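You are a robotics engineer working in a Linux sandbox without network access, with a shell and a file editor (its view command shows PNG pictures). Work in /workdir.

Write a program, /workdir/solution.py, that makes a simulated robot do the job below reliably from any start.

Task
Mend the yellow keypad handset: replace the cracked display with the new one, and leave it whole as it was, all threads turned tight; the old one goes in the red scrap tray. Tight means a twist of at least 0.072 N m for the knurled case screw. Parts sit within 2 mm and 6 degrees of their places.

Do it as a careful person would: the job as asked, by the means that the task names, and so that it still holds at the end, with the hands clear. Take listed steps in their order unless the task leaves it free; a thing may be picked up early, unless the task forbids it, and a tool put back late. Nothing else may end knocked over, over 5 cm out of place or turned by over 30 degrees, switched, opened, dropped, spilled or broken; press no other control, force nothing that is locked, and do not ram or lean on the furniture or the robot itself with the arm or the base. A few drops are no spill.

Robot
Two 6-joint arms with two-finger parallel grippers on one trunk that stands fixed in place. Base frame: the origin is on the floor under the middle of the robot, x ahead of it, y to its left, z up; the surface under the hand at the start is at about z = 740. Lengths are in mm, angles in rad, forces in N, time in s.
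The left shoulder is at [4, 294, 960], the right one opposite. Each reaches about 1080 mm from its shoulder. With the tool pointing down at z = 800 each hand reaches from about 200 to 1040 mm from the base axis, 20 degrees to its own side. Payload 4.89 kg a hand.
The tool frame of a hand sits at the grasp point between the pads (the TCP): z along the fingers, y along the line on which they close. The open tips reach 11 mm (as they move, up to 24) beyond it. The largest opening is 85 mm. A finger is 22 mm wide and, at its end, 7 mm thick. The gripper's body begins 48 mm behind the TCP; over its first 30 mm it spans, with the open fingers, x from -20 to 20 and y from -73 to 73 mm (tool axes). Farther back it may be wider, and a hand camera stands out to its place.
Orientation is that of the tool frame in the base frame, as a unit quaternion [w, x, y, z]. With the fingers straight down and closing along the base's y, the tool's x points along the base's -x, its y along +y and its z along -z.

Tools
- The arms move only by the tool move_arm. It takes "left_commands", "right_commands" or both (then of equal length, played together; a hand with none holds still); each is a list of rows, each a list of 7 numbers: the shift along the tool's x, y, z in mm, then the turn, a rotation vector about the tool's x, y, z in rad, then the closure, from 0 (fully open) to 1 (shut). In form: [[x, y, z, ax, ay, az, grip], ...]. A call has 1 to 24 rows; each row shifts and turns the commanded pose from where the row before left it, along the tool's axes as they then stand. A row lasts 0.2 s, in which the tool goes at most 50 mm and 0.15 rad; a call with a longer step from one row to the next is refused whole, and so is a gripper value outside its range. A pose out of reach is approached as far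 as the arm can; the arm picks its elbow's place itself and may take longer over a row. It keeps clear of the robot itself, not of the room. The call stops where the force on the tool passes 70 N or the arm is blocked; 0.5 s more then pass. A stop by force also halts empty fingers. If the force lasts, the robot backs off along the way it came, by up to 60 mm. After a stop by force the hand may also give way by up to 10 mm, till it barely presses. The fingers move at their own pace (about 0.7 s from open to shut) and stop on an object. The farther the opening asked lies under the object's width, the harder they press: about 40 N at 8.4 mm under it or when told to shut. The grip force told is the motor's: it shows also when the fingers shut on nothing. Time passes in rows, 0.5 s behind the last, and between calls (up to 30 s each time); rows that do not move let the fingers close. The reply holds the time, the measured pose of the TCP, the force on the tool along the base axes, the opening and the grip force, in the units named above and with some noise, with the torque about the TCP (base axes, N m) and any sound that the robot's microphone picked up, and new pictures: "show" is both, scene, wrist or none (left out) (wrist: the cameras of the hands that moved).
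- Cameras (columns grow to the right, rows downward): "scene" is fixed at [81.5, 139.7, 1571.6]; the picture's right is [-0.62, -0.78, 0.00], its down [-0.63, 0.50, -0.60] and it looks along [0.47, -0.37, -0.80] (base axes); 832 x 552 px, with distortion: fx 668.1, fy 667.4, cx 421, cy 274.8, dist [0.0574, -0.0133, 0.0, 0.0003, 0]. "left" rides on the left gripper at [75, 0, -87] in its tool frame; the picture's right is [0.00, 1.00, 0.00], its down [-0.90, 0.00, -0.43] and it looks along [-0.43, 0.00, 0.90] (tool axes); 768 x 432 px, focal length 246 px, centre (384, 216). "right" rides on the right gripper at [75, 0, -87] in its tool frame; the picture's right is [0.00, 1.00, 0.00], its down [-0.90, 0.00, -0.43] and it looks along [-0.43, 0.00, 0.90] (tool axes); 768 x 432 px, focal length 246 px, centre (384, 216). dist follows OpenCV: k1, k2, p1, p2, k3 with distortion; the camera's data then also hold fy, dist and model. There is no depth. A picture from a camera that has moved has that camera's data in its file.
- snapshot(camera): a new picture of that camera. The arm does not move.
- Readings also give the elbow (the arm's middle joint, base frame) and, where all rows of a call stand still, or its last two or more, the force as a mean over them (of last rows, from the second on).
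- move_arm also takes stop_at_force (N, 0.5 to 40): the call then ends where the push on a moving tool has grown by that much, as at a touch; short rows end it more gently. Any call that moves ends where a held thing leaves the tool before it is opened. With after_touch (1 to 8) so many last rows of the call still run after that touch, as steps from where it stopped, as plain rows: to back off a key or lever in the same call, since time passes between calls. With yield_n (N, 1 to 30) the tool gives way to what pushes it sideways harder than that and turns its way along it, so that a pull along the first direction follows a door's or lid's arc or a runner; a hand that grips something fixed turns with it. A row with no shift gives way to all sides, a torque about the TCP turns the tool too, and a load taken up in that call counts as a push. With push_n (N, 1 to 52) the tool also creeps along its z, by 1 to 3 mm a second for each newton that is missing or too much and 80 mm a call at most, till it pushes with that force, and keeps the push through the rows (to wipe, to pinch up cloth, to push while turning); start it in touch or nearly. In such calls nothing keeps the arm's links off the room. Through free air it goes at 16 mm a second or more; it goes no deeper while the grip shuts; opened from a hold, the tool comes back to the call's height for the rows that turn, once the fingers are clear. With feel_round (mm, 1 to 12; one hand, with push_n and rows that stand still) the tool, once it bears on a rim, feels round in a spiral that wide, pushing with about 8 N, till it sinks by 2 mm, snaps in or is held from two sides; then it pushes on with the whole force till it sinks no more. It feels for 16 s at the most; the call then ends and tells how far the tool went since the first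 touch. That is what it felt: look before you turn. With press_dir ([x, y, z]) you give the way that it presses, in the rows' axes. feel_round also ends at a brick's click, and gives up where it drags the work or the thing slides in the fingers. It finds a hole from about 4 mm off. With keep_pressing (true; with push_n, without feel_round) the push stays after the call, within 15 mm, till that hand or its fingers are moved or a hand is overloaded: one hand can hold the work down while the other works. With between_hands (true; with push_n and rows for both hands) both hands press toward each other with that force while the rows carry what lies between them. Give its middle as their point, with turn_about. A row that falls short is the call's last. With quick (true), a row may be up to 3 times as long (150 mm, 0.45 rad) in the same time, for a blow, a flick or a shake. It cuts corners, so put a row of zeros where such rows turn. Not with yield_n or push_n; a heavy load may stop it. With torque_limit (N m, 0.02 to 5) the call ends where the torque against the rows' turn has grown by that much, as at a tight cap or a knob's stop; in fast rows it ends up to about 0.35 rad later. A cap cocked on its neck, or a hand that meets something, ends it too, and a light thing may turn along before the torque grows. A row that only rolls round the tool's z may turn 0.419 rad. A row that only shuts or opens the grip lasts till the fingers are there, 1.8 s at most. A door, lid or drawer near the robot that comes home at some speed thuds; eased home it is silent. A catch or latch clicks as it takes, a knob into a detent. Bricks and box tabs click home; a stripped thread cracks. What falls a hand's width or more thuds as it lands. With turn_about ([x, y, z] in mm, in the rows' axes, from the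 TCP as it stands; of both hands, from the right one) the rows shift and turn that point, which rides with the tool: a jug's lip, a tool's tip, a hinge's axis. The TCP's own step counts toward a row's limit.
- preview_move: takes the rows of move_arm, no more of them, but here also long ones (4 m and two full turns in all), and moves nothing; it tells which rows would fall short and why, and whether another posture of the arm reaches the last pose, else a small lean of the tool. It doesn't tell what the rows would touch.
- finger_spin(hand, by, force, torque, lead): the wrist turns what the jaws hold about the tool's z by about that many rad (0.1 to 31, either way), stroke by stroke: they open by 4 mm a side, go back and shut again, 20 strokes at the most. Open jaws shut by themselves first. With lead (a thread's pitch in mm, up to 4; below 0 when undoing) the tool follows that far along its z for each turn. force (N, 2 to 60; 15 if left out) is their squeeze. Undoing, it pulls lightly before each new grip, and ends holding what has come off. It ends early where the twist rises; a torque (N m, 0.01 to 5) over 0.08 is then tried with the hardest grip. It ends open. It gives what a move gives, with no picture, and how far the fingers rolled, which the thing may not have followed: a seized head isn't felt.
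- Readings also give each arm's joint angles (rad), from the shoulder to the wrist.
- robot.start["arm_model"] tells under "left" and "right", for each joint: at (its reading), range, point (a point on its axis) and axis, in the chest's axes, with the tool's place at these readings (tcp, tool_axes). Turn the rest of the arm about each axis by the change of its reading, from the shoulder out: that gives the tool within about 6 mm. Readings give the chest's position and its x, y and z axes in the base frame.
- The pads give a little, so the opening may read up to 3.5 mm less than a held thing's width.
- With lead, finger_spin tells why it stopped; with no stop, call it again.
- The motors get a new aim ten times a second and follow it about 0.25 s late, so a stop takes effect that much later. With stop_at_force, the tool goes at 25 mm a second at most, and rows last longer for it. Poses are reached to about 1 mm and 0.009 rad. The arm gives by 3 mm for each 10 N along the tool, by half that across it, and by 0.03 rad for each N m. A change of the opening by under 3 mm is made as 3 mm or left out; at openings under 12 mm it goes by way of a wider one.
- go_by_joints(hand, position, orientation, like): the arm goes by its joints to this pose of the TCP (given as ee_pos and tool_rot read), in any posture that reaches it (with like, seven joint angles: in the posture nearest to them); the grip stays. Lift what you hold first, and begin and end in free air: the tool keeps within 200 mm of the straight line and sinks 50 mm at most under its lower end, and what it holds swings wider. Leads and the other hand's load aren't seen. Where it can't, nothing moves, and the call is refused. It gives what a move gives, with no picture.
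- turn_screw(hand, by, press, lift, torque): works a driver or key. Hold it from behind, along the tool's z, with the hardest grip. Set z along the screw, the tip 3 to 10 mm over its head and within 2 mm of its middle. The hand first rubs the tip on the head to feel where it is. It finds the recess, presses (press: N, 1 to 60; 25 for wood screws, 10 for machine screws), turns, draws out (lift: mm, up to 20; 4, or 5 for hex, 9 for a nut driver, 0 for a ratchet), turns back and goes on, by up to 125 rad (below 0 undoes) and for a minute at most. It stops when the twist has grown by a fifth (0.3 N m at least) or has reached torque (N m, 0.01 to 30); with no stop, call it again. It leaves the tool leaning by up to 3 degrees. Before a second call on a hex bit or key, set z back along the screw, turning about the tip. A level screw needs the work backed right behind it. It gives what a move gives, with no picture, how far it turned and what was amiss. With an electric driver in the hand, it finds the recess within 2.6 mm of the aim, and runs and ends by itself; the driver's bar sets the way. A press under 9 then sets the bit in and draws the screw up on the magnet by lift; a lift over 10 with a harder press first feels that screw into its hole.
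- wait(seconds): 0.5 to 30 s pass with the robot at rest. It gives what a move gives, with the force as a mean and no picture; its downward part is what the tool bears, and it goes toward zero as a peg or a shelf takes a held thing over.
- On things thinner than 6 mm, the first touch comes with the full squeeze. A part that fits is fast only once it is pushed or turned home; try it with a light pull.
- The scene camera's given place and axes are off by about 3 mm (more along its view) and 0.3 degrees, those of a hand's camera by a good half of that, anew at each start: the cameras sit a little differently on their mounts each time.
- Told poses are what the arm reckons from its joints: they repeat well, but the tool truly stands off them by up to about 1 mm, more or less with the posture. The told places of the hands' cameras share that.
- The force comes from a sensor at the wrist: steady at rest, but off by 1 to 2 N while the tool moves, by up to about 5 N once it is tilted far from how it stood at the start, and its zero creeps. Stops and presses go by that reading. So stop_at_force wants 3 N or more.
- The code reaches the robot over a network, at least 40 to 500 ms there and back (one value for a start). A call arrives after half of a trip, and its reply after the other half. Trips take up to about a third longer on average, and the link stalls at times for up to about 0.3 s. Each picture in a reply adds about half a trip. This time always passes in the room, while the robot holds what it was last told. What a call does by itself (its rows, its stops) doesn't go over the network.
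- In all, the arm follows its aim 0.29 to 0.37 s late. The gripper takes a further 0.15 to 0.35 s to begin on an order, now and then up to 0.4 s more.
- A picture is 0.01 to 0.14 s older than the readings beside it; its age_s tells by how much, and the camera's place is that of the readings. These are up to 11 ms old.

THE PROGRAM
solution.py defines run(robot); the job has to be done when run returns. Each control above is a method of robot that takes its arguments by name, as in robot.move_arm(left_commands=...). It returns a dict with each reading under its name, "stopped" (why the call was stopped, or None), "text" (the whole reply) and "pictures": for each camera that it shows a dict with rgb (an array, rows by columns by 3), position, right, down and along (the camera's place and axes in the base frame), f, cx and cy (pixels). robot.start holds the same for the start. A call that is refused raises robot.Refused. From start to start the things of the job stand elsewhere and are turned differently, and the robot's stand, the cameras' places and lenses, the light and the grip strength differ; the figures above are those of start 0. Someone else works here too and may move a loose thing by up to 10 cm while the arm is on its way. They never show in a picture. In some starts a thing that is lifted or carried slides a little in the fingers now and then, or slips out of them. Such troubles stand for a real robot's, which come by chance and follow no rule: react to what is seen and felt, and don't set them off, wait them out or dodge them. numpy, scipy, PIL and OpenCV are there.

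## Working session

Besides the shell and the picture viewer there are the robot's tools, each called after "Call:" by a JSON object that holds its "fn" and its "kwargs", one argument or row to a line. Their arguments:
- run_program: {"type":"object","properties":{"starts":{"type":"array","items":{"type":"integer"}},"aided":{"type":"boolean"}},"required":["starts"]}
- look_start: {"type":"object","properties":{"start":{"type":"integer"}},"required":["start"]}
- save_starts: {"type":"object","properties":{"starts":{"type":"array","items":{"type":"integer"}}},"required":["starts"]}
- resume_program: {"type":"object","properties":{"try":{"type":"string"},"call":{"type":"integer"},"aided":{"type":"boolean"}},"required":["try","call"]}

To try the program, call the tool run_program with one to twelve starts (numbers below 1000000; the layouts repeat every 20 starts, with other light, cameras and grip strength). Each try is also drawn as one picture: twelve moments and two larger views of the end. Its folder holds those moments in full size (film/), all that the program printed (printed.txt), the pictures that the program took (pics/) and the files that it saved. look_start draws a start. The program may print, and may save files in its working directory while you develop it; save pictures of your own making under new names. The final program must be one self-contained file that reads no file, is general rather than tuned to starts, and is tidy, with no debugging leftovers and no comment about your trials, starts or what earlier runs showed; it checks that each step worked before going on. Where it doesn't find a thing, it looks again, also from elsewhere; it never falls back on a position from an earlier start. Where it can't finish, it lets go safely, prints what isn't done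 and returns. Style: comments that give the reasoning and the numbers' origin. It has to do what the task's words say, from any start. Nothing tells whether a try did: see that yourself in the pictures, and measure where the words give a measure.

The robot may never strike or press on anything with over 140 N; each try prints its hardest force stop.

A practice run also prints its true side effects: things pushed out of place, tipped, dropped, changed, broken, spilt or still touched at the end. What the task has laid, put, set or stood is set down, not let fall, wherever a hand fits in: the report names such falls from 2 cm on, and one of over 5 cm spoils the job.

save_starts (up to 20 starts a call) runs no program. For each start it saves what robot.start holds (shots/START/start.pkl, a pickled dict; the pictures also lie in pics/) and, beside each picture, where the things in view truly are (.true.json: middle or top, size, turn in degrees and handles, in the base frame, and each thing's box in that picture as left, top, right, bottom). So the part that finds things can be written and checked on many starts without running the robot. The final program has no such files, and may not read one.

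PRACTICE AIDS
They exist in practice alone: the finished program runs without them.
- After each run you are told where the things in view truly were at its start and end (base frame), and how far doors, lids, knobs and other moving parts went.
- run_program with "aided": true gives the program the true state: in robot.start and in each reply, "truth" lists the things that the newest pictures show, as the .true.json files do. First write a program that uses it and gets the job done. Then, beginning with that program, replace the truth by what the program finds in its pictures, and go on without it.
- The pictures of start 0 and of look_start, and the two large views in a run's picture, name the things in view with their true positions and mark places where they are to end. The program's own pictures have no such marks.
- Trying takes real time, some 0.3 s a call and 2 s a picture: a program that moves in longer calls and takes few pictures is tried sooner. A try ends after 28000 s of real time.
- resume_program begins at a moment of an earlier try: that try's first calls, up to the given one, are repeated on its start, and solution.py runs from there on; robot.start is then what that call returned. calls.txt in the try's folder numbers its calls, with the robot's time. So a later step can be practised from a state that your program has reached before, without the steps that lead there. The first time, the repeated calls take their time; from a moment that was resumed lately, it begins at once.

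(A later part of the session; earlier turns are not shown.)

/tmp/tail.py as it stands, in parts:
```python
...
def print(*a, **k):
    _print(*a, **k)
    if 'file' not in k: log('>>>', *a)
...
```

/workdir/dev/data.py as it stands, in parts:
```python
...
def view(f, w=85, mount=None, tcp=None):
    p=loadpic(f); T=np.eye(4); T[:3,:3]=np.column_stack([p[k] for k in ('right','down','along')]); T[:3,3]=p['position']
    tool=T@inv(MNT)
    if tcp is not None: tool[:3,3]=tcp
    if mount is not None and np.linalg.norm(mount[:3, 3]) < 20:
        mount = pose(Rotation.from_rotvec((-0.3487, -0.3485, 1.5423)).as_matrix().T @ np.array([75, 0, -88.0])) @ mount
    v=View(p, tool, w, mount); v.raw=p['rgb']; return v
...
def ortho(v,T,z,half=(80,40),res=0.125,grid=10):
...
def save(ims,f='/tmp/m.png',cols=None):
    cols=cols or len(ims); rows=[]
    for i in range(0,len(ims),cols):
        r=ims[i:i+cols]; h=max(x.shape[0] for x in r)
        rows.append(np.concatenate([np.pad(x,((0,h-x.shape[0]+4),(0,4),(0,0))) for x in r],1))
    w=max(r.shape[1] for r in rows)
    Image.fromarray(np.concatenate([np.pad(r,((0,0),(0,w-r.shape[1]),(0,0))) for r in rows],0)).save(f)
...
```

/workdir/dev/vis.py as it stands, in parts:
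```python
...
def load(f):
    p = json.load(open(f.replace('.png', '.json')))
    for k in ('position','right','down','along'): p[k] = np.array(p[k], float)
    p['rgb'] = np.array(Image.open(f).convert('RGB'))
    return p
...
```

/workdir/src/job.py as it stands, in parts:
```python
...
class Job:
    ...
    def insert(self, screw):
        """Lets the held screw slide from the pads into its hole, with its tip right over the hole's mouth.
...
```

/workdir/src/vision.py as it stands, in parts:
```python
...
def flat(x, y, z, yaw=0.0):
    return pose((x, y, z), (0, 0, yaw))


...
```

```bash
cd /workdir; cat src/vision.py
```

```text
import cv2
import numpy as np
from scipy.spatial.transform import Rotation


# --------------------------------------------------------------------------- poses

def pose(xyz=(0, 0, 0), turn=(0, 0, 0)):
    """4 x 4 pose from a place and a rotation vector."""
    T = np.eye(4)
    T[:3, :3] = Rotation.from_rotvec(turn).as_matrix()
    T[:3, 3] = xyz
    return T


def flat(x, y, z, yaw=0.0):
    return pose((x, y, z), (0, 0, yaw))


def inv(T):
    return np.linalg.inv(T)


def apply(T, points):
    return np.asarray(points, float) @ T[:3, :3].T + T[:3, 3]


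def twist(T):
    """Shift and rotation vector of a pose, as six numbers."""
    return np.r_[T[:3, 3], Rotation.from_matrix(T[:3, :3]).as_rotvec()]


def yaw_of(T):
    return float(np.arctan2(T[1, 0], T[0, 0]))


def tilt_of(T):
    return float(np.arccos(np.clip(T[2, 2], -1, 1)))


def levelled(T):
    return flat(*T[:3, 3], yaw_of(T))


def raised(T, dz):
    return pose((0, 0, dz)) @ T


def at_height(T, z):
    return raised(T, z - T[2, 3])


def apart(A, B):
    """The distance between two poses, seen from above."""
    return float(np.linalg.norm(A[:2, 3] - B[:2, 3]))


def wrap(angle):
    return (angle + np.pi) % (2 * np.pi) - np.pi


def finger_reach(opening):
    """How far the fingertips stand beyond the TCP: they ride on links 57 mm long."""
    return np.sqrt(57.15 ** 2 - (opening / 2 - 4.9) ** 2) - 32.8


# --------------------------------------------------------------------------- edge models

# Colour differences (weights of R, G, B) that rise across an edge from outside to inside.
LIGHT = np.array([1, 1, 1]) / 3
YELLOW = np.array([0.5, 0.5, -1])
GREEN = np.array([-1.0, 1, 0])
RED = np.array([1, -0.5, -0.5])
ORANGE = np.array([1.0, 0, -1])
PALE = np.array([1.0, 0, 0])  # white on the blue cradle
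WHITE = np.array([0, 0, 1.0]) # white on the beige bench
ANY = np.zeros(3)             # for outlines whose background varies: any change of colour counts


def outline(centre, size, colour, radius=0.0, wall=0.0, hole=False, spacing=2.0):
    """Edge samples round a level, rounded rectangle (a circle where the radius is half the size).

    A row holds the point, the outward normal in the plane, the colour weights and the height of the
    side wall below the point. Where that wall faces the camera, its foot is the edge that shows.
    """
    a, b = size[0] / 2 - radius, size[1] / 2 - radius
    samples = []
    for k, (far, half) in enumerate(((a, b), (b, a), (a, b), (b, a))):
        out = np.array([np.cos(k * np.pi / 2), np.sin(k * np.pi / 2)])
        along = np.array([-out[1], out[0]])
        usable = half - (0 if radius else min(1.0, half / 2))   # blur rounds sharp corners off
        count = int(np.ceil(2 * usable / spacing))
        for s in (np.arange(count) + 0.5) / max(count, 1) * 2 - 1:
            samples.append(((far + radius) * out + s * usable * along, out))
        count = int(np.ceil(radius * np.pi / 2 / spacing))
        for t in (np.arange(count) + 0.5) / max(count, 1) * np.pi / 2:
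            normal = np.cos(t) * out + np.sin(t) * along
            samples.append((far * out + half * along + radius * normal, normal))
    sign = -1 if hole else 1
    return np.array([[centre[0] + p[0], centre[1] + p[1], centre[2], *(sign * n), *colour, wall]
                     for p, n in samples])


def disc(centre, diameter, colour, wall=0.0, hole=False, spacing=1.5):
    return outline(centre, (diameter, diameter), colour, diameter / 2, wall, hole, spacing)


def shifted(edges, xyz):
    edges = edges.copy()
    edges[:, :3] += xyz
    return edges


def edge_points(edges, T, eye):
    """The samples as seen from the eye: points in the part's frame, and normals in the base frame."""
    points = edges[:, :3].copy()
    normals = np.c_[edges[:, 3:5], np.zeros(len(edges))] @ T[:3, :3].T
    facing = np.sum((eye - apply(T, points)) * normals, 1) > 0
    points[facing, 2] -= edges[facing, 8]
    return points, normals


# --------------------------------------------------------------------------- pictures

GAMMA = 2.0

# How far a pose may be off its guess (mm along x, y, z and rad about them).
LEVEL = (2, 2, 0.15, 0.001, 0.001, 0.03)
SEATED = (1, 1, 1, 0.015, 0.015, 0.015)
LOOSE = (3, 3, 6, 0.08, 0.08, 0.05)
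LEANING = (5, 5, 8, 0.2, 0.2, 0.1)
IN_PADS = (2, 0.7, 0.8, 0.004, 0.02, 0.008)
UPRIGHT = (2, 1, 0.01, 0.001, 0.001, 0.001)


class View:
    """A picture of the hand camera, with the camera's pose and the part of it that the gripper hides."""

    def __init__(self, picture, tool, opening, mount=None):
        # The told places of camera and tool err differently. Things are wanted where the tool finds
        # them, so the camera's place is reckoned from the TCP: the mount leads from there to the lens.
        axes = np.column_stack([picture[k] for k in ('right', 'down', 'along')])
        self.anchor = pose(tool[:3, 3], Rotation.from_matrix(axes).as_rotvec())
        self.mount = pose(apply(inv(self.anchor), picture['position'])) if mount is None else mount
        self.camera = self.anchor @ self.mount
        self.tool = tool
        self.focal = np.array([picture['f'], picture.get('fy', picture['f'])])
        self.centre = np.array([picture['cx'], picture['cy']]) - 0.5
        rgb = picture['rgb'].astype(np.float32)
        self.free = self._free_of_gripper(rgb.shape[:2], opening)
        # Contrast thresholds are given for a picture whose bright quarter begins at 1.
        rgb /= max(np.percentile(rgb[self.free > 0].mean(1), 75), 1.0)
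        self.rgb = cv2.GaussianBlur(rgb, (0, 0), 0.6)
        # The lens blurs light, not pixel values: in those, bright things look bigger than they are.
        self.light = cv2.GaussianBlur(rgb ** GAMMA, (0, 0), 0.6)

    def project(self, points, camera=None):
        local = apply(inv(self.camera if camera is None else camera), points)
        return self.centre + self.focal * local[..., :2] / np.maximum(local[..., 2:], 1.0)

    def sample(self, image, pixels):
        pixels = pixels.astype(np.float32)
        return cv2.remap(image, pixels[..., 0], pixels[..., 1], cv2.INTER_LINEAR, borderValue=0)

    def _free_of_gripper(self, shape, opening):
        free = np.full(shape, 1, np.uint8)
        tip, inner = finger_reach(opening), opening / 2
        for side in (-1, 1):
            pad = [(x, y, z) for x in (-11, 11) for y in (inner, inner + 7.5) for z in (tip, tip - 38)]
            links = [(x, y, z) for x in (-14, 14) for y, z in
                     ((inner + 5, tip - 45), (inner + 26, tip - 43))]
            links += [(x, y, -62) for x in (-20, 20) for y in (16, 66)]
            for box in (pad, links):
                pixels = self.project(apply(self.tool, np.array(box) * (1, side, 1)))
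                cv2.fillConvexPoly(free, cv2.convexHull(np.round(pixels).astype(np.int32)), 0)
        palm = [(x, y, z) for x in (-20, 20) for y in (-30, 30) for z in (-57, -70)]
        pixels = self.project(apply(self.tool, palm))
        cv2.fillConvexPoly(free, cv2.convexHull(np.round(pixels).astype(np.int32)), 0)
        # The margin covers the error of the camera's told mount.
        return cv2.erode(free, np.ones((9, 9), np.uint8), borderValue=0).astype(np.float32)

    def hide(self, edges, T):
        """Leaves out of account what a thing covers, so that its edges aren't taken for another's."""
        feet = edges[:, :3] * (1, 1, 0)
        pixels = self.project(apply(T, np.vstack([edges[:, :3], feet])))
        hull = cv2.convexHull(np.round(pixels).astype(np.int32))
        cv2.fillConvexPoly(self.free, hull, 0)
        cv2.polylines(self.free, [hull], True, 0, 5)

    def in_sight(self, edges, T):
        """The share of the samples that the picture would show."""
        return self.sample(self.free, self.project(apply(T, edges[:, :3]))[None]).mean()

    def find_edges(self, edges, T, reach):
        """Looks across each sample for its edge, up to reach pixels either way.

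        Returns the samples in sight: their points, the edge's normal and place in the picture, and
        whether one was found.
        """
        points, normals = edge_points(edges, T, self.camera[:3, 3])
        world = apply(T, points)
        at = self.project(world)
        tangent = self.project(world + 0.1 * np.cross(T[:3, 2], normals)) - at
        tangent /= np.linalg.norm(tangent, axis=1, keepdims=True) + 1e-9
        across = np.c_[tangent[:, 1], -tangent[:, 0]]
        across *= np.sign(np.sum(across * (self.project(world + 0.1 * normals) - at), 1))[:, None]
        seen = self.sample(self.free, at[None])[0] > 0.99
        offsets = np.arange(-reach - 1.5, reach + 1.51, 0.5)
        line = at[:, None] + offsets[None, :, None] * across[:, None]

        def steps(image):
            profile = sum(self.sample(image, line + s * tangent[:, None]) for s in (-1, 0, 1)) / 3
            change, colours = profile[:, :-4] - profile[:, 4:], edges[:, 5:8]
            return np.where(colours.any(1)[:, None], np.einsum('nkc,nc->nk', change, colours),
                            np.sqrt(np.mean(change ** 2, 2)))

        step, contrast = steps(self.light), steps(self.rgb)[:, 1:-1]
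        left, mid, right = step[:, :-2], step[:, 1:-1], step[:, 2:]
        offsets = offsets[3:-3]
        # Of the peaks, a near one is preferred unless a far one is much stronger.
        worth = np.where((mid >= left) & (mid > right) & (contrast > 0.03),
                         np.sqrt(np.abs(contrast)) / (1 + (offsets / reach) ** 2), 0)
        rows, best = np.arange(len(at)), worth.argmax(1)
        left, mid, right = left[rows, best], mid[rows, best], right[rows, best]
        found = worth[rows, best] > 0
        fine = np.where(found, 0.25 * (right - left) / np.maximum(2 * mid - left - right, 1e-6), 0)
        place = at + (offsets[best] + fine)[:, None] * across
        return points[seen], across[seen], place[seen], found[seen]

    def fit(self, edges, T, spread):
        return fit([self], edges, T, spread)

    def search(self, edges, poses, reach, cell):
        """Slides each of the poses, which share one place, to where it suits the edges best. The best come first."""
        centre = poses[0][:3, 3]
        cells = int(np.ceil(reach / cell))
        margin = int(np.ceil(np.linalg.norm(edges[:, :3], axis=1).max() / cell)) + 1
        axis = np.arange(-cells - margin, cells + margin + 1) * cell
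        grid = np.stack([*np.meshgrid(axis, axis, indexing='ij'), np.zeros((len(axis),) * 2)], -1) + centre
        blur = max(0.5, 0.5 * cell * self.focal[0] / np.linalg.norm(self.camera[:3, 3] - centre))
        smooth = cv2.GaussianBlur(self.rgb, (0, 0), blur)
        maps = {}

        def slopes(level, colour):
            """Unit gradients of a top view at that level, as complex numbers; faint ones count for less."""
            if (level, colour) not in maps:
                pixels = self.project(grid + (0, 0, level * cell))
                gx, gy = np.gradient(cv2.GaussianBlur(self.sample(smooth, pixels), (0, 0), 0.8), axis=(0, 1))
                slope = gx + 1j * gy
                # Squaring doubles the angle, which drops an edge's sign.
                slope = slope @ np.float32(colour) if any(colour) else np.mean(slope ** 2, 2)
                faint = 0.02 if any(colour) else 0.02 ** 2
                maps[level, colour] = slope * (self.sample(self.free, pixels) > 0.99) / (np.abs(slope) + faint)
            return maps[level, colour]

        ranking, size = [], 2 * cells + 1
        colours = [tuple(colour) for colour in edges[:, 5:8]]
        for T in poses:
            points, normals = edge_points(edges, T, self.camera[:3, 3])
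            places = np.round((apply(T, points) - centre) / cell).astype(int) + (margin, margin, 0)
            score = np.zeros((size, size), np.float32)
            for (i, j, level), normal, colour in zip(places, normals, colours):
                inward = complex(-normal[0], normal[1]) ** (1 if any(colour) else 2)
                score += (inward * slopes(level, colour)[i:i + size, j:j + size]).real
            i, j = np.unravel_index(score.argmax(), score.shape)
            ranking.append((score[i, j], flat((i - cells) * cell, (j - cells) * cell, 0) @ T))
        return [T for _, T in sorted(ranking, key=lambda entry: -entry[0])]

    def find(self, edges, near, reach, period):
        """A level thing's pose: searches coarsely through all turns that look different, then finely."""
        size = np.hypot(edges[:, 0], edges[:, 1]).max()
        cell = np.clip(min(reach / 30, size / 8), 1, 3)
        # One step of the turn moves the farthest edge by two cells.
        step = 2 * cell / size
        turns = np.arange(-period / 2, period / 2, step) if period else np.zeros(1)
        T = self.search(edges, [levelled(near) @ flat(0, 0, 0, turn) for turn in turns], reach, cell)[0]
        turns = step * np.linspace(-0.75, 0.75, 7) if period else turns
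        return self.search(edges, [T @ flat(0, 0, 0, turn) for turn in turns], 2 * cell, max(cell / 3, 0.7))[0]

    def find_leaning(self, edges, near, reach):
        """The likeliest poses of a flat part that has fallen onto the bench at near, or onto what stands there.

        A fall from the hand's height turns a part by less than 0.6 rad, and leaves no edge more
        than 36 mm above the opposite one.
        """
        half, cell = np.abs(edges[:, :2]).max(0), 2.5
        step = 2 * cell / np.hypot(*half)
        rises = [[rise for rise in range(-18, 19, 6) if abs(rise) < 0.7 * h] for h in half]
        poses = [raised(near, floor + abs(dx) + abs(dy)) @ flat(0, 0, 0, turn)
                 @ pose(turn=(np.arcsin(dy / half[1]), np.arcsin(dx / half[0]), 0))
                 for floor in (1, 11, 21) for dx in rises[0] for dy in rises[1] if floor + abs(dx) + abs(dy) < 28
                 for turn in step * np.arange(-(0.6 // step), 0.6 // step + 1)]
        return self.search(edges[::len(edges) // 70 + 1], poses, reach, cell)[:12]


def robust_solve(misses, start, spread, reach):
    """Least squares on misses in pixels, with outliers faded out and each unknown held near zero."""
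    x, spread = np.array(start, float), np.array(spread, float)
    for scale in np.geomspace(max(reach, 0.5), max(reach / 4, 0.4), 4):
        now = misses(x)
        slope = np.column_stack([(misses(x + 1e-3 * d) - now) / 1e-3 for d in np.diag(spread)])
        # Neighbouring samples err alike, so each counts as good to a pixel only.
        weight = 1 / (1 + (now / scale) ** 2) ** 2
        normal = slope.T @ (weight[:, None] * slope) + np.eye(len(x))
        x -= spread * np.linalg.solve(normal, slope.T @ (weight * now) + x / spread)
    return x


def edge_misses(view, sighting, T, camera=None):
    """By how many pixels the samples of a thing at T miss the edges that were found for them."""
    points, across, place, found = sighting
    return np.sum((view.project(apply(T, points), camera) - place) * across, 1)[found]


def fit(views, edges, T, spread, reaches=(4, 2.5, 1.5, 1.5)):
    """Refines a thing's pose by its edges. Spread: how far each of the six numbers may be off.

    Returns the pose and the share of the samples in sight that lie on an edge.
    """
    start, change = T, np.zeros(6)

    def misses(c):
        return np.concatenate([edge_misses(*pair, start @ pose(c[:3], c[3:])) for pair in zip(views, sightings)])

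    for reach in reaches:
        sightings = [view.find_edges(edges, T, reach) for view in views]
        if len(misses(change)) < 6:
            return T, 0.0
        change = robust_solve(misses, change, spread, reach)
        T = start @ pose(change[:3], change[3:])
    in_sight = sum(len(found) for *_, found in sightings)
    return T, np.sum(np.abs(misses(change)) < 0.7) / max(in_sight, 0.3 * len(edges) * len(views))


def calibrate(views, edges, T, height_spread):
    """The camera's true mount and the pose of a level thing, from views of it from all round.

    The thing stays put while the camera's error turns with the hand, which tells the two apart.
    """
    sightings = [view.find_edges(edges, view.fit(edges, view.find(edges, T, 15, 0), LOOSE)[0], 1.5)
                 for view in views]

    def misses(c):
        thing, mount = T @ pose(c[6:9], c[9:]), views[0].mount @ pose(c[:3], c[3:6])
        return np.concatenate([edge_misses(view, sighting, thing, view.anchor @ mount)
                               for view, sighting in zip(views, sightings)])

    x, spread = np.zeros(12), [1.5, 1.5, 2.5, 0.004, 0.004, 0.004, 3, 3, height_spread, 0.002, 0.002, 0.03]
    for reach in (30, 7, 1.5, 1.5):
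        x = robust_solve(misses, x, spread, reach)
    share = np.sum(np.abs(misses(x)) < 0.7) / sum(len(found) for *_, found in sightings)
    return views[0].mount @ pose(x[:3], x[3:6]), T @ pose(x[6:9], x[9:]), share
```

View /workdir/runs/053_start60/film.png

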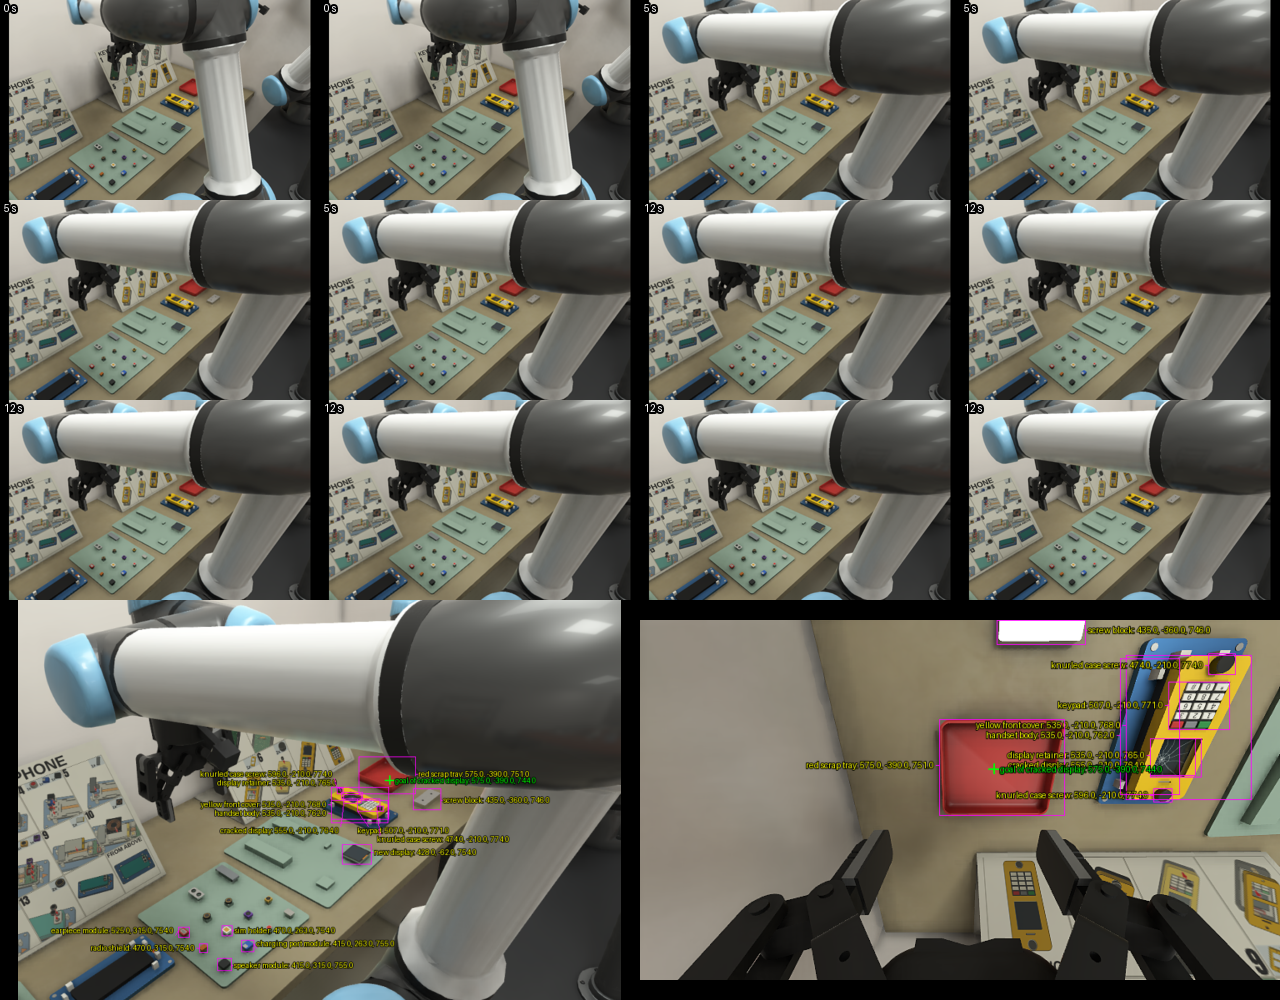

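```bash
cd /workdir; ls runs/053_start60 runs/053_start60/film; tail -5 runs/053_start60/calls.txt | cut -c1-400; tail -20 runs/053_start60/printed.txt | cut -c1-400; cat dev/x_prev.py; cat dev/x_drops.py
```

```text
runs/053_start60:
calls.txt
film
film.png
pics
printed.txt
solution.py

runs/053_start60/film:
00_0s.png
01_0s.png
02_5s.png
03_5s.png
04_5s.png
05_5s.png
06_12s.png
07_12s.png
08_12s.png
09_12s.png
10_12s.png
11_12s.png
27 9.7 s preview_move
28 9.9 s preview_move
29 10.1 s preview_move
30 10.3 s preview_move
31 12.4 s move_arm
45 -> -35:ok 35:every row is in reach 50:every row is in reach 60:every row is in reach
90 -> -35:every row is in reach 35:every row is in reach 50:every row is in reach 60:every row is in reach
135 -> -35:every row is in reach 35:every row is in reach 50:every row is in reach 60:every row is in reach
-45 -> -35:every row is in reach 35:every row is in reach 50:every row is in reach 60:every row is in reach
-90 -> -35:every row is in reach 35:every row is in reach 50:every row is in reach 60:every row is in reach
-135 -> -35:every row is in reach 35:ok 50:ok 60:ok
Traceback (most recent call last):
  File "solution.py", line 548, in run
    h.to(flat(x, y, 900)).arrive()
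    ~~~~~~~~~~~~~~~~~~~~~~~~~~~~^^
  File "solution.py", line 510, in arrive
    self.rest().go()
    ~~~~~~~~~~~~~~^^
  File "solution.py", line 504, in go
    raise (Mishap if not why or 'left the tool' in why else Unfinished)(why or 'a pose is out of reach')
<run_path>.Unfinished: stopped in row 7 (right hand): the arm was blocked; the commanded pose is now the measured one
def run(robot):
    Hand(robot, 'left').to(flat(450, 300, 1060)).arrive()
    h = Hand(robot, 'right')
    for x, y in ((435, -360), (635, -460), (435, -460), (635, -360), (780, -330), (500, -120)):
        h.to(flat(x, y, 900)).arrive()
        out = []
        for yaw in (0, 45, 90, 135, -45, -90, -135):
            res = ''
            for pitch in (-35, 35, 50, 60):
                g = Hand(robot, 'right'); g.aim = h.aim.copy(); g.wrist = h.wrist; g.closure = h.closure
                G = flat(x, y, 775, np.radians(yaw)) @ pose(turn=(0, np.radians(pitch), 0))
                g.to(at_height(G, 900)).to(G, 100)
                r = robot.preview_move(right_commands=g.rows)
                t = r['text']
                if not out and not res: print(t)
                bad = 'short' in t and 'no row' not in t.lower()
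                res += ' %d:%s' % (pitch, t.replace('\n', ' ')[:90] if 'all' not in t[:40].lower() else 'ok')
            out.append('%d ->%s' % (yaw, res))
        print(x, y, h.wrist); print('\n'.join(out))
def drop(job, part, goal, share):
    hand = job.hand
    hand.to(at_height(hand.aim @ part.held, job.bench + BODY_TOP + part.carry) @ inv(part.held), 12).go()
    goal = job.above(goal, part.carry) @ inv(part.held)
    hand.to(flat(*hand.aim[:3, 3], yaw_of(goal)) if not part.period else hand.aim).go()
    hand.to(goal, 25)
    k = max(0, int(share * len(hand.rows)) - 2)
    hand.closure = 1 - (part.width + 6) / 85
    for r in hand.rows[k:]: r[6] = hand.closure
    try: hand.rest(3).go()
    except Mishap as m: print(m)
    job.carried = None
    part.at = levelled(hand.at @ part.held)
    hand.jaws(85).to(job.above(hand.aim, 100)).rest(5).go()
def survey_fallen(job, part, key):
    hand = job.hand
    x, y = hand.aim[:2, 3]
    hand.to(job.above(flat(x, y, 0), 220)).arrive()
    r = job.robot.snapshot(camera='right')
    c = [t for t in r['truth'] if key in t['name'] and 'centre' in t]
    if key == 'case screw':
        c = [t for t in c if apart(flat(*t['centre']), part.twin.at) > 8]
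    if not c: print('LOST', part.name); return
    t = c[0]; x, y, z = t['centre']
    print('FALLEN', part.name, job.robot.n, t, 'H', twist(job.handset.at)[[0, 1, 5]], 'GUESS', list(map(float, twist(part.at)[[0, 1, 5]].round(2))))
    if key == 'retainer':
        print('RIDERS', [(t['name'], t['centre'], t['yaw'], t['tilt']) for t in r['truth'] if 'centre' in t and t['name'] in ('keypad', 'earpiece') or 'earpiece' in t['name']])
    gx, gy = part.at[:2, 3]
    part.at = flat(x, y, z)
    rng = np.random.default_rng(int(x * y) % 1000)
    hand.to(job.above(flat(gx, gy, 0), 100)).arrive(); job.look()
    x, y = x + rng.uniform(-2, 2), y + rng.uniform(-2, 2)
    for yaw in (np.pi / 2, -np.pi / 2, 0):
        hand.to(job.above(flat(x, y, 0, yaw))).arrive(); job.look()
def run(robot):
    robot = Spy(robot)
    job = Job(robot)
    seed = int(abs(sum(robot.start['right_ee_pos']) * 1000 + robot.start['pictures']['scene']['rgb'].sum()))
    rng = np.random.default_rng(seed)
    steps = job.steps()
    steps[0][1](); steps[1][1]()
    pickle.dump(dict(bench=job.bench, mount=job.hand.mount, things={n: (t.at, t.edges) for n, t in _state(job).items()}), open('state_999.pkl', 'wb'))
    try:
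        for s in job.screws:
            job.unscrew(s)
            drop(job, s, job.block.at @ flat(0, 20 * np.sign(s.seat[0, 3]), 0), rng.uniform(0.1, 1))
            survey_fallen(job, s, 'case screw')
        job.pick(job.cover); drop(job, job.cover, job.board.at @ job.cover.stand, rng.uniform(0.35, 1)); survey_fallen(job, job.cover, 'cover')
        job.handset.edges = SHELL_EDGES
        job.pick(job.retainer)
        side = job.board.at @ job.retainer.stand if apart(job.cover.at, job.handset.at) > 170 else job.handset.at @ flat(0, -110, 0)
        drop(job, job.retainer, side, rng.uniform(0.3, 1)); survey_fallen(job, job.retainer, 'retainer')
        job.handset.edges = BODY_EDGES
        job.pick(job.old); drop(job, job.old, job.tray.at, rng.uniform(0.1, 0.8)); survey_fallen(job, job.old, 'cracked')
        job.pick(job.new); drop(job, job.new, job.handset.at @ job.new.seat, rng.uniform(0.2, 1)); survey_fallen(job, job.new, 'new display')
    except (Mishap, Unfinished) as m:
        print('ended', m)
```

```bash
cd /workdir; cat dev/data.py; cat dev/fallen.py; cat dev/t_screw.py; cat dev/t_lean.py; ls shots; cat shots/0/pics/*scene.true.json | head -c 3000
```

```text
import sys, json, glob, re, numpy as np, cv2
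from PIL import Image
sys.path.insert(0,'/workdir/src')
from vision import *
MNT=np.eye(4); MNT[:3,:3]=Rotation.from_matrix(np.array([[0,1,0],[-0.903,0,-0.43],[-0.43,0,0.903]]).T).as_matrix(); MNT[:3,3]=[75.3,0,-88.1]
def loadpic(f):
    p=json.load(open(f.replace('.png','.json'))); p['rgb']=np.array(Image.open(f).convert('RGB')); return p
def view(f, w=85, mount=None, tcp=None):
    p=loadpic(f); T=np.eye(4); T[:3,:3]=np.column_stack([p[k] for k in ('right','down','along')]); T[:3,3]=p['position']
    tool=T@inv(MNT)
    if tcp is not None: tool[:3,3]=tcp
    if mount is not None and np.linalg.norm(mount[:3, 3]) < 20:
        mount = pose(Rotation.from_rotvec((-0.3487, -0.3485, 1.5423)).as_matrix().T @ np.array([75, 0, -88.0])) @ mount
    v=View(p, tool, w, mount); v.raw=p['rgb']; return v
def draw(v, items, s=3, reach=1.5, mask=True, pad=25, full=False):
    im=cv2.resize(v.raw,None,fx=s,fy=s,interpolation=cv2.INTER_CUBIC)
    if mask:
        cs,_=cv2.findContours(cv2.resize(v.free.astype(np.uint8),None,fx=s,fy=s,interpolation=0),cv2.RETR_LIST,cv2.CHAIN_APPROX_NONE); cv2.drawContours(im,cs,-1,(255,0,255),1)
    A=[]
    for e,T in items:
        pts,ac,pl,fo=v.find_edges(e,T,reach)
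        if not len(pts): continue
        at=v.project(apply(T,pts)); A.append(at); m=np.sum((at-pl)*ac,1)
        for a,f,mm in zip(at,fo,m):
            cv2.circle(im,tuple(np.round(((a+0.5)*s-0.5)*16).astype(int)),20,(0,255,0) if f and abs(mm)<0.7 else (255,0,0),-1,cv2.LINE_AA,4)
    if A and not full:
        A=np.vstack(A); lo=np.maximum(A.min(0)-pad,0).astype(int)*s; hi=(A.max(0)+pad).astype(int)*s
        im=im[lo[1]:hi[1],lo[0]:hi[0]]
    return im
def ortho(v,T,z,half=(80,40),res=0.125,grid=10):
    u=np.arange(half[0],-half[0]-1e-6,-res); w=np.arange(half[1],-half[1]-1e-6,-res)
    U,V=np.meshgrid(u,w,indexing='ij'); px=v.project(apply(T,np.stack([U,V,np.full_like(U,z)],-1))).astype(np.float32)
    im=cv2.remap(v.raw,px[...,0],px[...,1],cv2.INTER_CUBIC); ov=im.copy()
    for a in np.arange(-(half[0]//grid)*grid,half[0]+1,grid):
        r=int(round((half[0]-a)/res)); cv2.line(ov,(0,r),(im.shape[1],r),(255,0,255),1); cv2.putText(im,str(int(a)),(2,r-2),0,0.4,(0,255,255),1)
    for a in np.arange(-(half[1]//grid)*grid,half[1]+1,grid):
        r=int(round((half[1]-a)/res)); cv2.line(ov,(r,0),(r,im.shape[0]),(255,0,255),1); cv2.putText(im,str(int(a)),(r+2,12),0,0.4,(0,255,255),1)
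    return cv2.addWeighted(im,0.7,ov,0.3,0)
def save(ims,f='/tmp/m.png',cols=None):
    cols=cols or len(ims); rows=[]
    for i in range(0,len(ims),cols):
        r=ims[i:i+cols]; h=max(x.shape[0] for x in r)
        rows.append(np.concatenate([np.pad(x,((0,h-x.shape[0]+4),(0,4),(0,0))) for x in r],1))
    w=max(r.shape[1] for r in rows)
    Image.fromarray(np.concatenate([np.pad(r,((0,0),(0,w-r.shape[1]),(0,0))) for r in rows],0)).save(f)
def RD(run):
    return glob.glob(f'/workdir/runs/{run:03d}_*')[0] if isinstance(run,int) else f'/workdir/runs/{run}'
def P(run,n): return RD(run)+f'/pics/{n:03d}_right.png'
import pickle
def runviews(run):
    d=RD(run)
    pics=sorted(f for f in glob.glob(d+'/pics/*_right.png') if not f.endswith('000_right.png'))
    pics.sort(key=lambda f:int(f.split('/')[-1].split('_')[0]))
    st=sorted(glob.glob(d+'/state_*.pkl'),key=lambda f:int(f.split('_')[-1][:-4]))
    mount=pickle.load(open(st[-1],'rb'))['mount']
    out={}; w=85; tcp=None; L=open(d+'/debug.txt').read().split('\n'); rows=[]
    for i,l in enumerate(L):
        m=re.search(r' w=([\d.]+)',l)
        if m: w=float(m.group(1)); tcp=[float(x) for x in re.search(r'n=\d+ \[(\S+) (\S+) (\S+) ',l).groups()]
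        m=re.match(r'#(\d+) PIC (.*)',l)
        if m: rows.append((int(m.group(1)),m.group(2),w,L[i+1] if 'truth' in L[i+1] else '',tcp))
    for (n,who,w,t,tcp),f in zip(rows,pics[len(pics)-len(rows):]):
        out[n]=(lambda f=f,w=w,tcp=tcp: view(f,w,mount,tcp)); out[n].who=who; out[n].truth=t; out[n].file=f
    return out
import sys; sys.path.insert(0,'/workdir/dev')
from data import *
from models import *
np.set_printoptions(suppress=True,precision=2,linewidth=200)
def samples(prefix, key):
    out=[]
    for d in sorted(glob.glob(f'/workdir/runs/{prefix}_*')):
        run=d.split('/')[-1]
        for l in open(d+'/printed.txt'):
            m=re.match(r'FALLEN (.*?) (\d+) (\{.*\}) H',l)
            if m and key in m.group(1):
                t=eval(m.group(3))
                if 'screw' in key and (t['centre'][2]==778 or t['centre'][2]<700): continue
                out.append((run,int(m.group(2)),m.group(1),t))
    return out
def views_of(run,n):
    V=runviews(run); ks=[k for k in sorted(V) if k>=n][:5]
    return [V[k]() for k in ks]
def state_of(run): return pickle.load(open(RD(run)+'/state_999.pkl','rb'))
if __name__=='__main__':
    ims=[]
    for run,n,name,t in samples('051','screw'):
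        print(run,n,name,t['centre'],t['tilt'])
        for v in views_of(run,n):
            u=v.project(np.array(t['centre'])).astype(int); r=28
            im=np.pad(v.raw,((r,r),(r,r),(0,0)))[u[1]:u[1]+2*r,u[0]:u[0]+2*r]
            ims.append(cv2.resize(im,None,fx=3,fy=3,interpolation=cv2.INTER_CUBIC))
    save(ims,cols=10)
from fallen import *
from lost import *
import time
from multiprocessing import Pool
def mkground(S,twin):
    th=S['things']; L=[(th['handset'][0],HANDSET_BOXES),(th['spares board'][0],BOARD_BOXES),(th['screw block'][0],BLOCK_BOXES),(th['scrap tray'][0],TRAY_BOXES),(th['handset'][0],[(0,0,11.5,136,58)])]
    def ground(p):
        g=np.full(p.shape[:-1],S['bench'])
        for T,bs in L:
            q=apply(inv(T),p)
            for x,y,z,l,w in bs: g=np.where((abs(q[...,0]-x)<l/2)&(abs(q[...,1]-y)<w/2),np.maximum(g,z+T[2,3]),g)
        return g
    return ground
def one(a):
    run,n,name,t,tw=a
    vs=views_of(run,n)[2:]; S=state_of(run); b=S['bench']; c=np.array(t['centre'])
    t0=time.time()
    for v in vs:
        if tw is None: v.hide(SCREW_EDGES,S['things']['upper screw'][0])
        else: v.hide(outline((0,0,14),(18,18),ANY,9),flat(*tw)@flat(0,0,-7))
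    sp=[(q,p) for p,q in dark_spots(vs,mkground(S,None),flat(*(c+(20,-30,0))),130)]; t1=time.time()
    R=[screw_pose(vs,p) for q,p in sp]
    txt='%s %s %s t%d '%(run[-2:]+run[:3],name[0],c,t['tilt'])
    d=[np.linalg.norm(apply(T,(0,0,0.5))-c) for T,_ in R]
    txt+=' '.join('%s%.2f/%.2f'%('*' if dd<4 else '',q,r[1]) for (q,p),r,dd in list(zip(sp,R,d))[:5])
    ims=[]
    if R:
        i=int(np.argmax([r[1]+0.5*q for r,(q,p) in zip(R,sp)])); T=R[i][0]
        txt+=' -> d=%s tilt %.0f  %.1f+%.1fs'%((apply(T,(0,0,0.5))-c).round(1),np.degrees(tilt_of(T)),t1-t0,time.time()-t1)
        for v in vs:
            u=v.project(T[:3,3]).astype(int); r=20; s=4
            im=cv2.resize(np.pad(v.raw,((r,r),(r,r),(0,0)))[u[1]:u[1]+2*r,u[0]:u[0]+2*r],None,fx=s,fy=s,interpolation=cv2.INTER_CUBIC)
            f=lambda p:tuple(np.round((p-u+r+0.5)*s-0.5).astype(int))
            for z in (0,7.1):
                for p_ in v.project(apply(T,np.c_[WAYS*6.8,np.full(48,z)])): cv2.circle(im,f(p_),1,(0,255,0) if z else (0,160,255),-1)
            cv2.line(im,f(v.project(apply(T,(0,0,0)))),f(v.project(apply(T,(0,0,-6)))),(0,160,255),1)
            ims.append(im)
    return txt,ims
if __name__=='__main__':
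    A=[]
    for pre in sys.argv[1:]:
        for run,n,name,t in samples(pre,'screw'):
            tw=None
            if name=='upper screw':
                o=[eval(re.search(r'(\{.*\})',l).group(1))['centre'] for l in open(RD(run)+'/printed.txt') if l.startswith('FALLEN lower')]
                tw=o[0] if o else (0,0,0)
            A.append((run,n,name,t,tw))
    ims=[]
    for txt,im in Pool(2).map(one,A): print(txt); ims+=im
    save(ims,cols=12)
from fallen import *
from lost import *
import time
from multiprocessing import Pool
E={'cover':COVER_EDGES,'retainer':RETAINER_EDGES,'cracked display':DISPLAY_EDGES,'new display':DISPLAY_EDGES}
HZ={'cover':5.75,'retainer':2.9,'cracked display':2,'new display':2}
def one(a):
    run,n,name,t=a
    vs=views_of(run,n)[2:]; S=state_of(run); b=S['bench']; c=np.array(t['centre']); e=E[name]
    t0=time.time()
    R=plate_poses(vs,e,flat(c[0]+10,c[1]-35,b,0),130)
    i=int(np.argmax([q for _,q in R])); T,q=R[i]
    d=apply(T,(0,0,HZ[name]))-c
    other=max([qq for TT,qq in R if apart(TT,T)>15]+[0])
    out='[#%d q=%.2f other %.2f d=%s tilt %.0f yaw %.0f %.1fs]'%(i,q,other,d.round(1),np.degrees(tilt_of(T)),np.degrees(yaw_of(T)),time.time()-t0)
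    ims=[draw(v,[(e,T)],s=2,pad=15)[:330,:330] for v in vs]
    return '%s %s tilt %d yaw %d '%(run[-2:],name[:8],t['tilt'],t['yaw']+90)+out,ims
if __name__=='__main__':
    A=[s for pre in ('051','052') for key in sys.argv[1:] for s in samples(pre,key)]
    ims=[]
    for txt,im in Pool(2).map(one,A): print(txt); ims+=im
    save(ims,cols=9)
0
1
10
11
12
13
14
15
16
17
18
19
2
3
4
5
6
7
8
9
{"time_s": 0.0, "things": [{"name": "new display", "centre": [428.0, -62.0, 754.0], "size": [44.0, 46.0, 4.0], "yaw": -87.0, "tilt": 0, "foot_top_z": [752.0, 756.0], "box": [354, 379, 402, 424]}, {"name": "display retainer", "centre": [535.0, -210.0, 765.0], "size": [50.0, 106.0, 6.0], "yaw": -90.0, "tilt": 0, "foot_top_z": [762.0, 768.0], "box": [388, 263, 423, 280]}, {"name": "keypad", "centre": [507.0, -210.0, 771.0], "size": [42.0, 42.0, 7.0], "yaw": -90.0, "tilt": 0, "foot_top_z": [767.0, 774.0], "box": [407, 283, 445, 313]}, {"name": "yellow front cover", "centre": [535.0, -210.0, 768.0], "size": [58.0, 136.0, 11.0], "yaw": -90.0, "tilt": 0, "foot_top_z": [762.0, 773.0], "box": [373, 249, 458, 329]}, {"name": "knurled case screw", "centre": [474.0, -210.0, 774.0], "size": [14.0, 14.0, 13.0], "yaw": -90.0, "tilt": 0, "foot_top_z": [768.0, 781.0], "box": [436, 305, 446, 316]}, {"name": "knurled case screw", "centre": [596.0, -210.0, 774.0], "size": [14.0, 14.0, 13.0], "yaw": -90.0, "tilt": 0, "foot_top_z": [768.0, 781.0], "box": [384, 253, 394, 264]}, {"name": "cracked display", "centre": [555.0, -210.0, 764.0], "size": [44.0, 46.0, 4.0], "yaw": -90.0, "tilt": 0, "foot_top_z": [762.0, 766.0], "box": [389, 265, 422, 292]}, {"name": "red scrap tray", "top": [575.0, -390.0, 744.0], "size": [120.0, 100.0], "yaw": -90.0}, {"name": "spares board", "centre": [524.0, 3.0, 749.0], "size":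 [200.0, 290.0, 19.0], "yaw": -87.0, "tilt": 0, "foot_top_z": [740.0, 759.0], "box": [179, 281, 420, 512]}, {"name": "module bracket", "centre": [590.0, 159.0, 754.0], "size": [18.0, 53.0, 5.0], "yaw": -90.0, "tilt": 0, "foot_top_z": [752.0, 757.0], "box": [152, 393, 184, 431]}, {"name": "zoom camera", "centre": [470.0, 159.0, 754.0], "size": [12.0, 11.0, 5.0], "yaw": -90.0, "tilt": 0, "foot_top_z": [752.0, 757.0], "box": [206, 474, 220, 488]}, {"name": "lens ring", "centre": [525.0, 211.0, 754.0], "size": [14.0, 14.0, 4.0], "yaw": -90.0, "tilt": 0, "foot_top_z": [752.0, 756.0], "box": [147, 468, 159, 480]}, {"name": "screw block", "centre": [435.0, -360.0, 746.0], "size": [76.0, 34.0, 12.0], "yaw": -90.0, "tilt": 0, "foot_top_z": [740.0, 752.0], "box": [508, 265, 559, 309]}, {"name": "processor shield", "centre": [415.0, 159.0, 754.0], "size": [12.0, 18.0, 5.0], "yaw": -90.0, "tilt": 0, "foot_top_z": [752.0, 757.0], "box": [226, 508, 244, 527]}, {"name": "wide camera", "centre": [470.0, 211.0, 754.0], "size": [12.0, 14.0, 5.0], "yaw": -90.0, "tilt": 0, "foot_top_z": [752.0, 757.0], "box": [165, 501, 181, 518]}, {"name": "camera bezel", "centre": [590.0, 237.0, 754.0], "size": [17.0, 33.0, 4.0], "yaw": -90.0, "tilt": 0, "foot_top_z": [752.0, 756.0], "box": [99, 435, 122, 462]}]}
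```

```bash
cd /workdir; cat runs/053_start60/pics/*.json | head -c 1500; ls runs/053_start60/pics; head -12 runs/053_start60/printed.txt | cut -c1-600; head -8 runs/053_start60/calls.txt; python - <<'E'
import pickle
for s in (0,5,12):
    st=pickle.load(open(f'/workdir/shots/{s}/start.pkl','rb'))
    print(st['arm_model']['right'])
    print(st['right_joint angles'], st['right_ee_pos'])
    break
E
```

```text
{"position": [529.9, 50.3, 1119.2], "right": [-0.0001, 1.0, -0.0003], "down": [0.9023, 0.0003, 0.4311], "along": [0.4311, -0.0002, -0.9023], "f": 245.5, "cx": 384.0, "cy": 216.0, "age_s": 0.077}{"position": [300.9, -415.4, 1182.7], "right": [0.0008, 1.0, -0.0003], "down": [0.9014, -0.0006, 0.4328], "along": [0.4328, -0.0006, -0.9014], "f": 245.5, "cx": 384.0, "cy": 216.0, "age_s": 0.073}{"position": [-106.4, 668.2, 1472.1], "right": [-0.7554, -0.6552, 0.0], "down": [-0.351, 0.4047, -0.8444], "along": [0.5533, -0.6379, -0.5357], "f": 735.4, "cx": 421.0, "cy": 274.8, "fy": 734.7, "dist": [0.0574, -0.0133, 0.0, 0.0003, 0], "model": "radial", "age_s": 0.085}000_left.json
000_left.png
000_right.json
000_right.png
000_scene.json
000_scene.png
right hand would fall short: row 7, 8 (row 7: the arm would meet the robot's body; short by 62.0 mm and 0.017 rad; no clear posture reaches the last pose from here; it does with the tool turned by [-0.209, 0.0, -0.157] rad about the base axes)
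435 -360 -0.201
0 -> -35:ok 35:every row is in reach 50:every row is in reach 60:every row is in reach
45 -> -35:ok 35:every row is in reach 50:every row is in reach 60:every row is in reach
90 -> -35:every row is in reach 35:every row is in reach 50:every row is in reach 60:every row is in reach
135 -> -35:every row is in reach 35:every row is in reach 50:every row is in reach 60:every row is in reach
-45 -> -35:every row is in reach 35:every row is in reach 50:every row is in reach 60:every row is in reach
-90 -> -35:every row is in reach 35:every row is in reach 50:every row is in reach 60:every row is in reach
-135 -> -35:every row is in reach 35:ok 50:ok 60:ok
Traceback (most recent call last):
1 2.8 s move_arm
2 5.3 s move_arm
3 5.5 s preview_move
4 5.7 s preview_move
5 5.9 s preview_move
6 6.0 s preview_move
7 6.2 s preview_move
8 6.4 s preview_move
{'at': [-0.35203, -0.45379, 0.0, 2.05041, 1.59645, 1.57027, -0.35238], 'range': [[-2.96706, 2.96706], [-1.65806, 1.95477], [0.0, 0.0], [0.03491, 2.86234], [-1.15192, 4.76475], [-2.96706, 2.96706], [-3.05433, 3.05433]], 'point': [[60.0, -420.0, 0.0], [107.6, -290.5, 0.0], [107.6, -290.5, 0.0], [-112.5, -349.2, 382.0], [255.4, -484.3, 371.9], [299.2, -365.1, 371.9], [393.0, -399.5, 271.8]], 'axis': [[0.0, 0.0, 1.0], [0.3449, 0.9386, 0.0], [0.0, 0.0, 0.0], [0.3449, 0.9386, 0.0], [-0.3449, -0.9386, 0.0], [-0.9386, 0.3449, 0.0002], [0.0, 0.0005, -1.0]], 'slides': [False, False, False, False, False, False, False], 'tcp': [393.0, -399.5, 129.8], 'tool_axes': [[-1.0, -0.0003, 0.0], [-0.0003, 1.0, 0.0005], [0.0, 0.0005, -1.0]]}
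[-0.353, -0.454, 0.0, 2.051, 1.597, 1.571, -0.353] [392.9, -399.5, 1089.6]
```

View /workdir/runs/053_start60/film/11_12s.png

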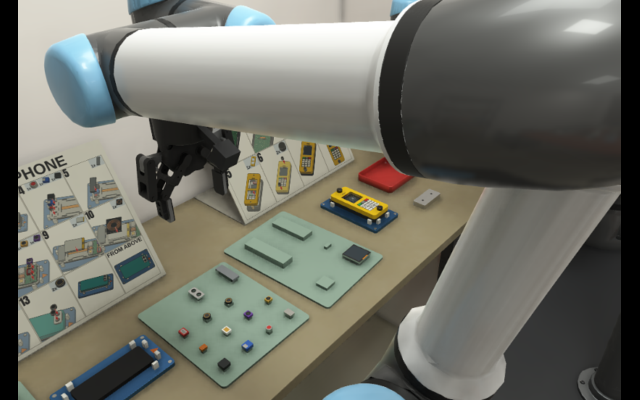

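```bash
cd /workdir/dev; cat > /tmp/w.py <<'E'
import sys; sys.path.insert(0,'/workdir/dev')
from data import *
ims=[]
for s in range(20):
    t=json.load(open(glob.glob(f'/workdir/shots/{s}/pics/*scene.true.json')[0]))['things']
    t+=json.load(open(glob.glob(f'/workdir/shots/{s}/pics/*right.true.json')[0]))['things']
    H=[x for x in t if x['name']=='yellow front cover'][0]['centre']
    v=view(glob.glob(f'/workdir/shots/{s}/pics/*right.png')[0])
    im=ortho(v,flat(H[0],H[1]-150,0),740,half=(400,400),res=3.2,grid=100)
    cv2.putText(im,f'{s} {H[0]:.0f} {H[1]:.0f}',(40,40),0,0.5,(255,255,255),1)
    ims.append(im)
save(ims,cols=5)
E
python /tmp/w.py
```

```text
(no output)
```

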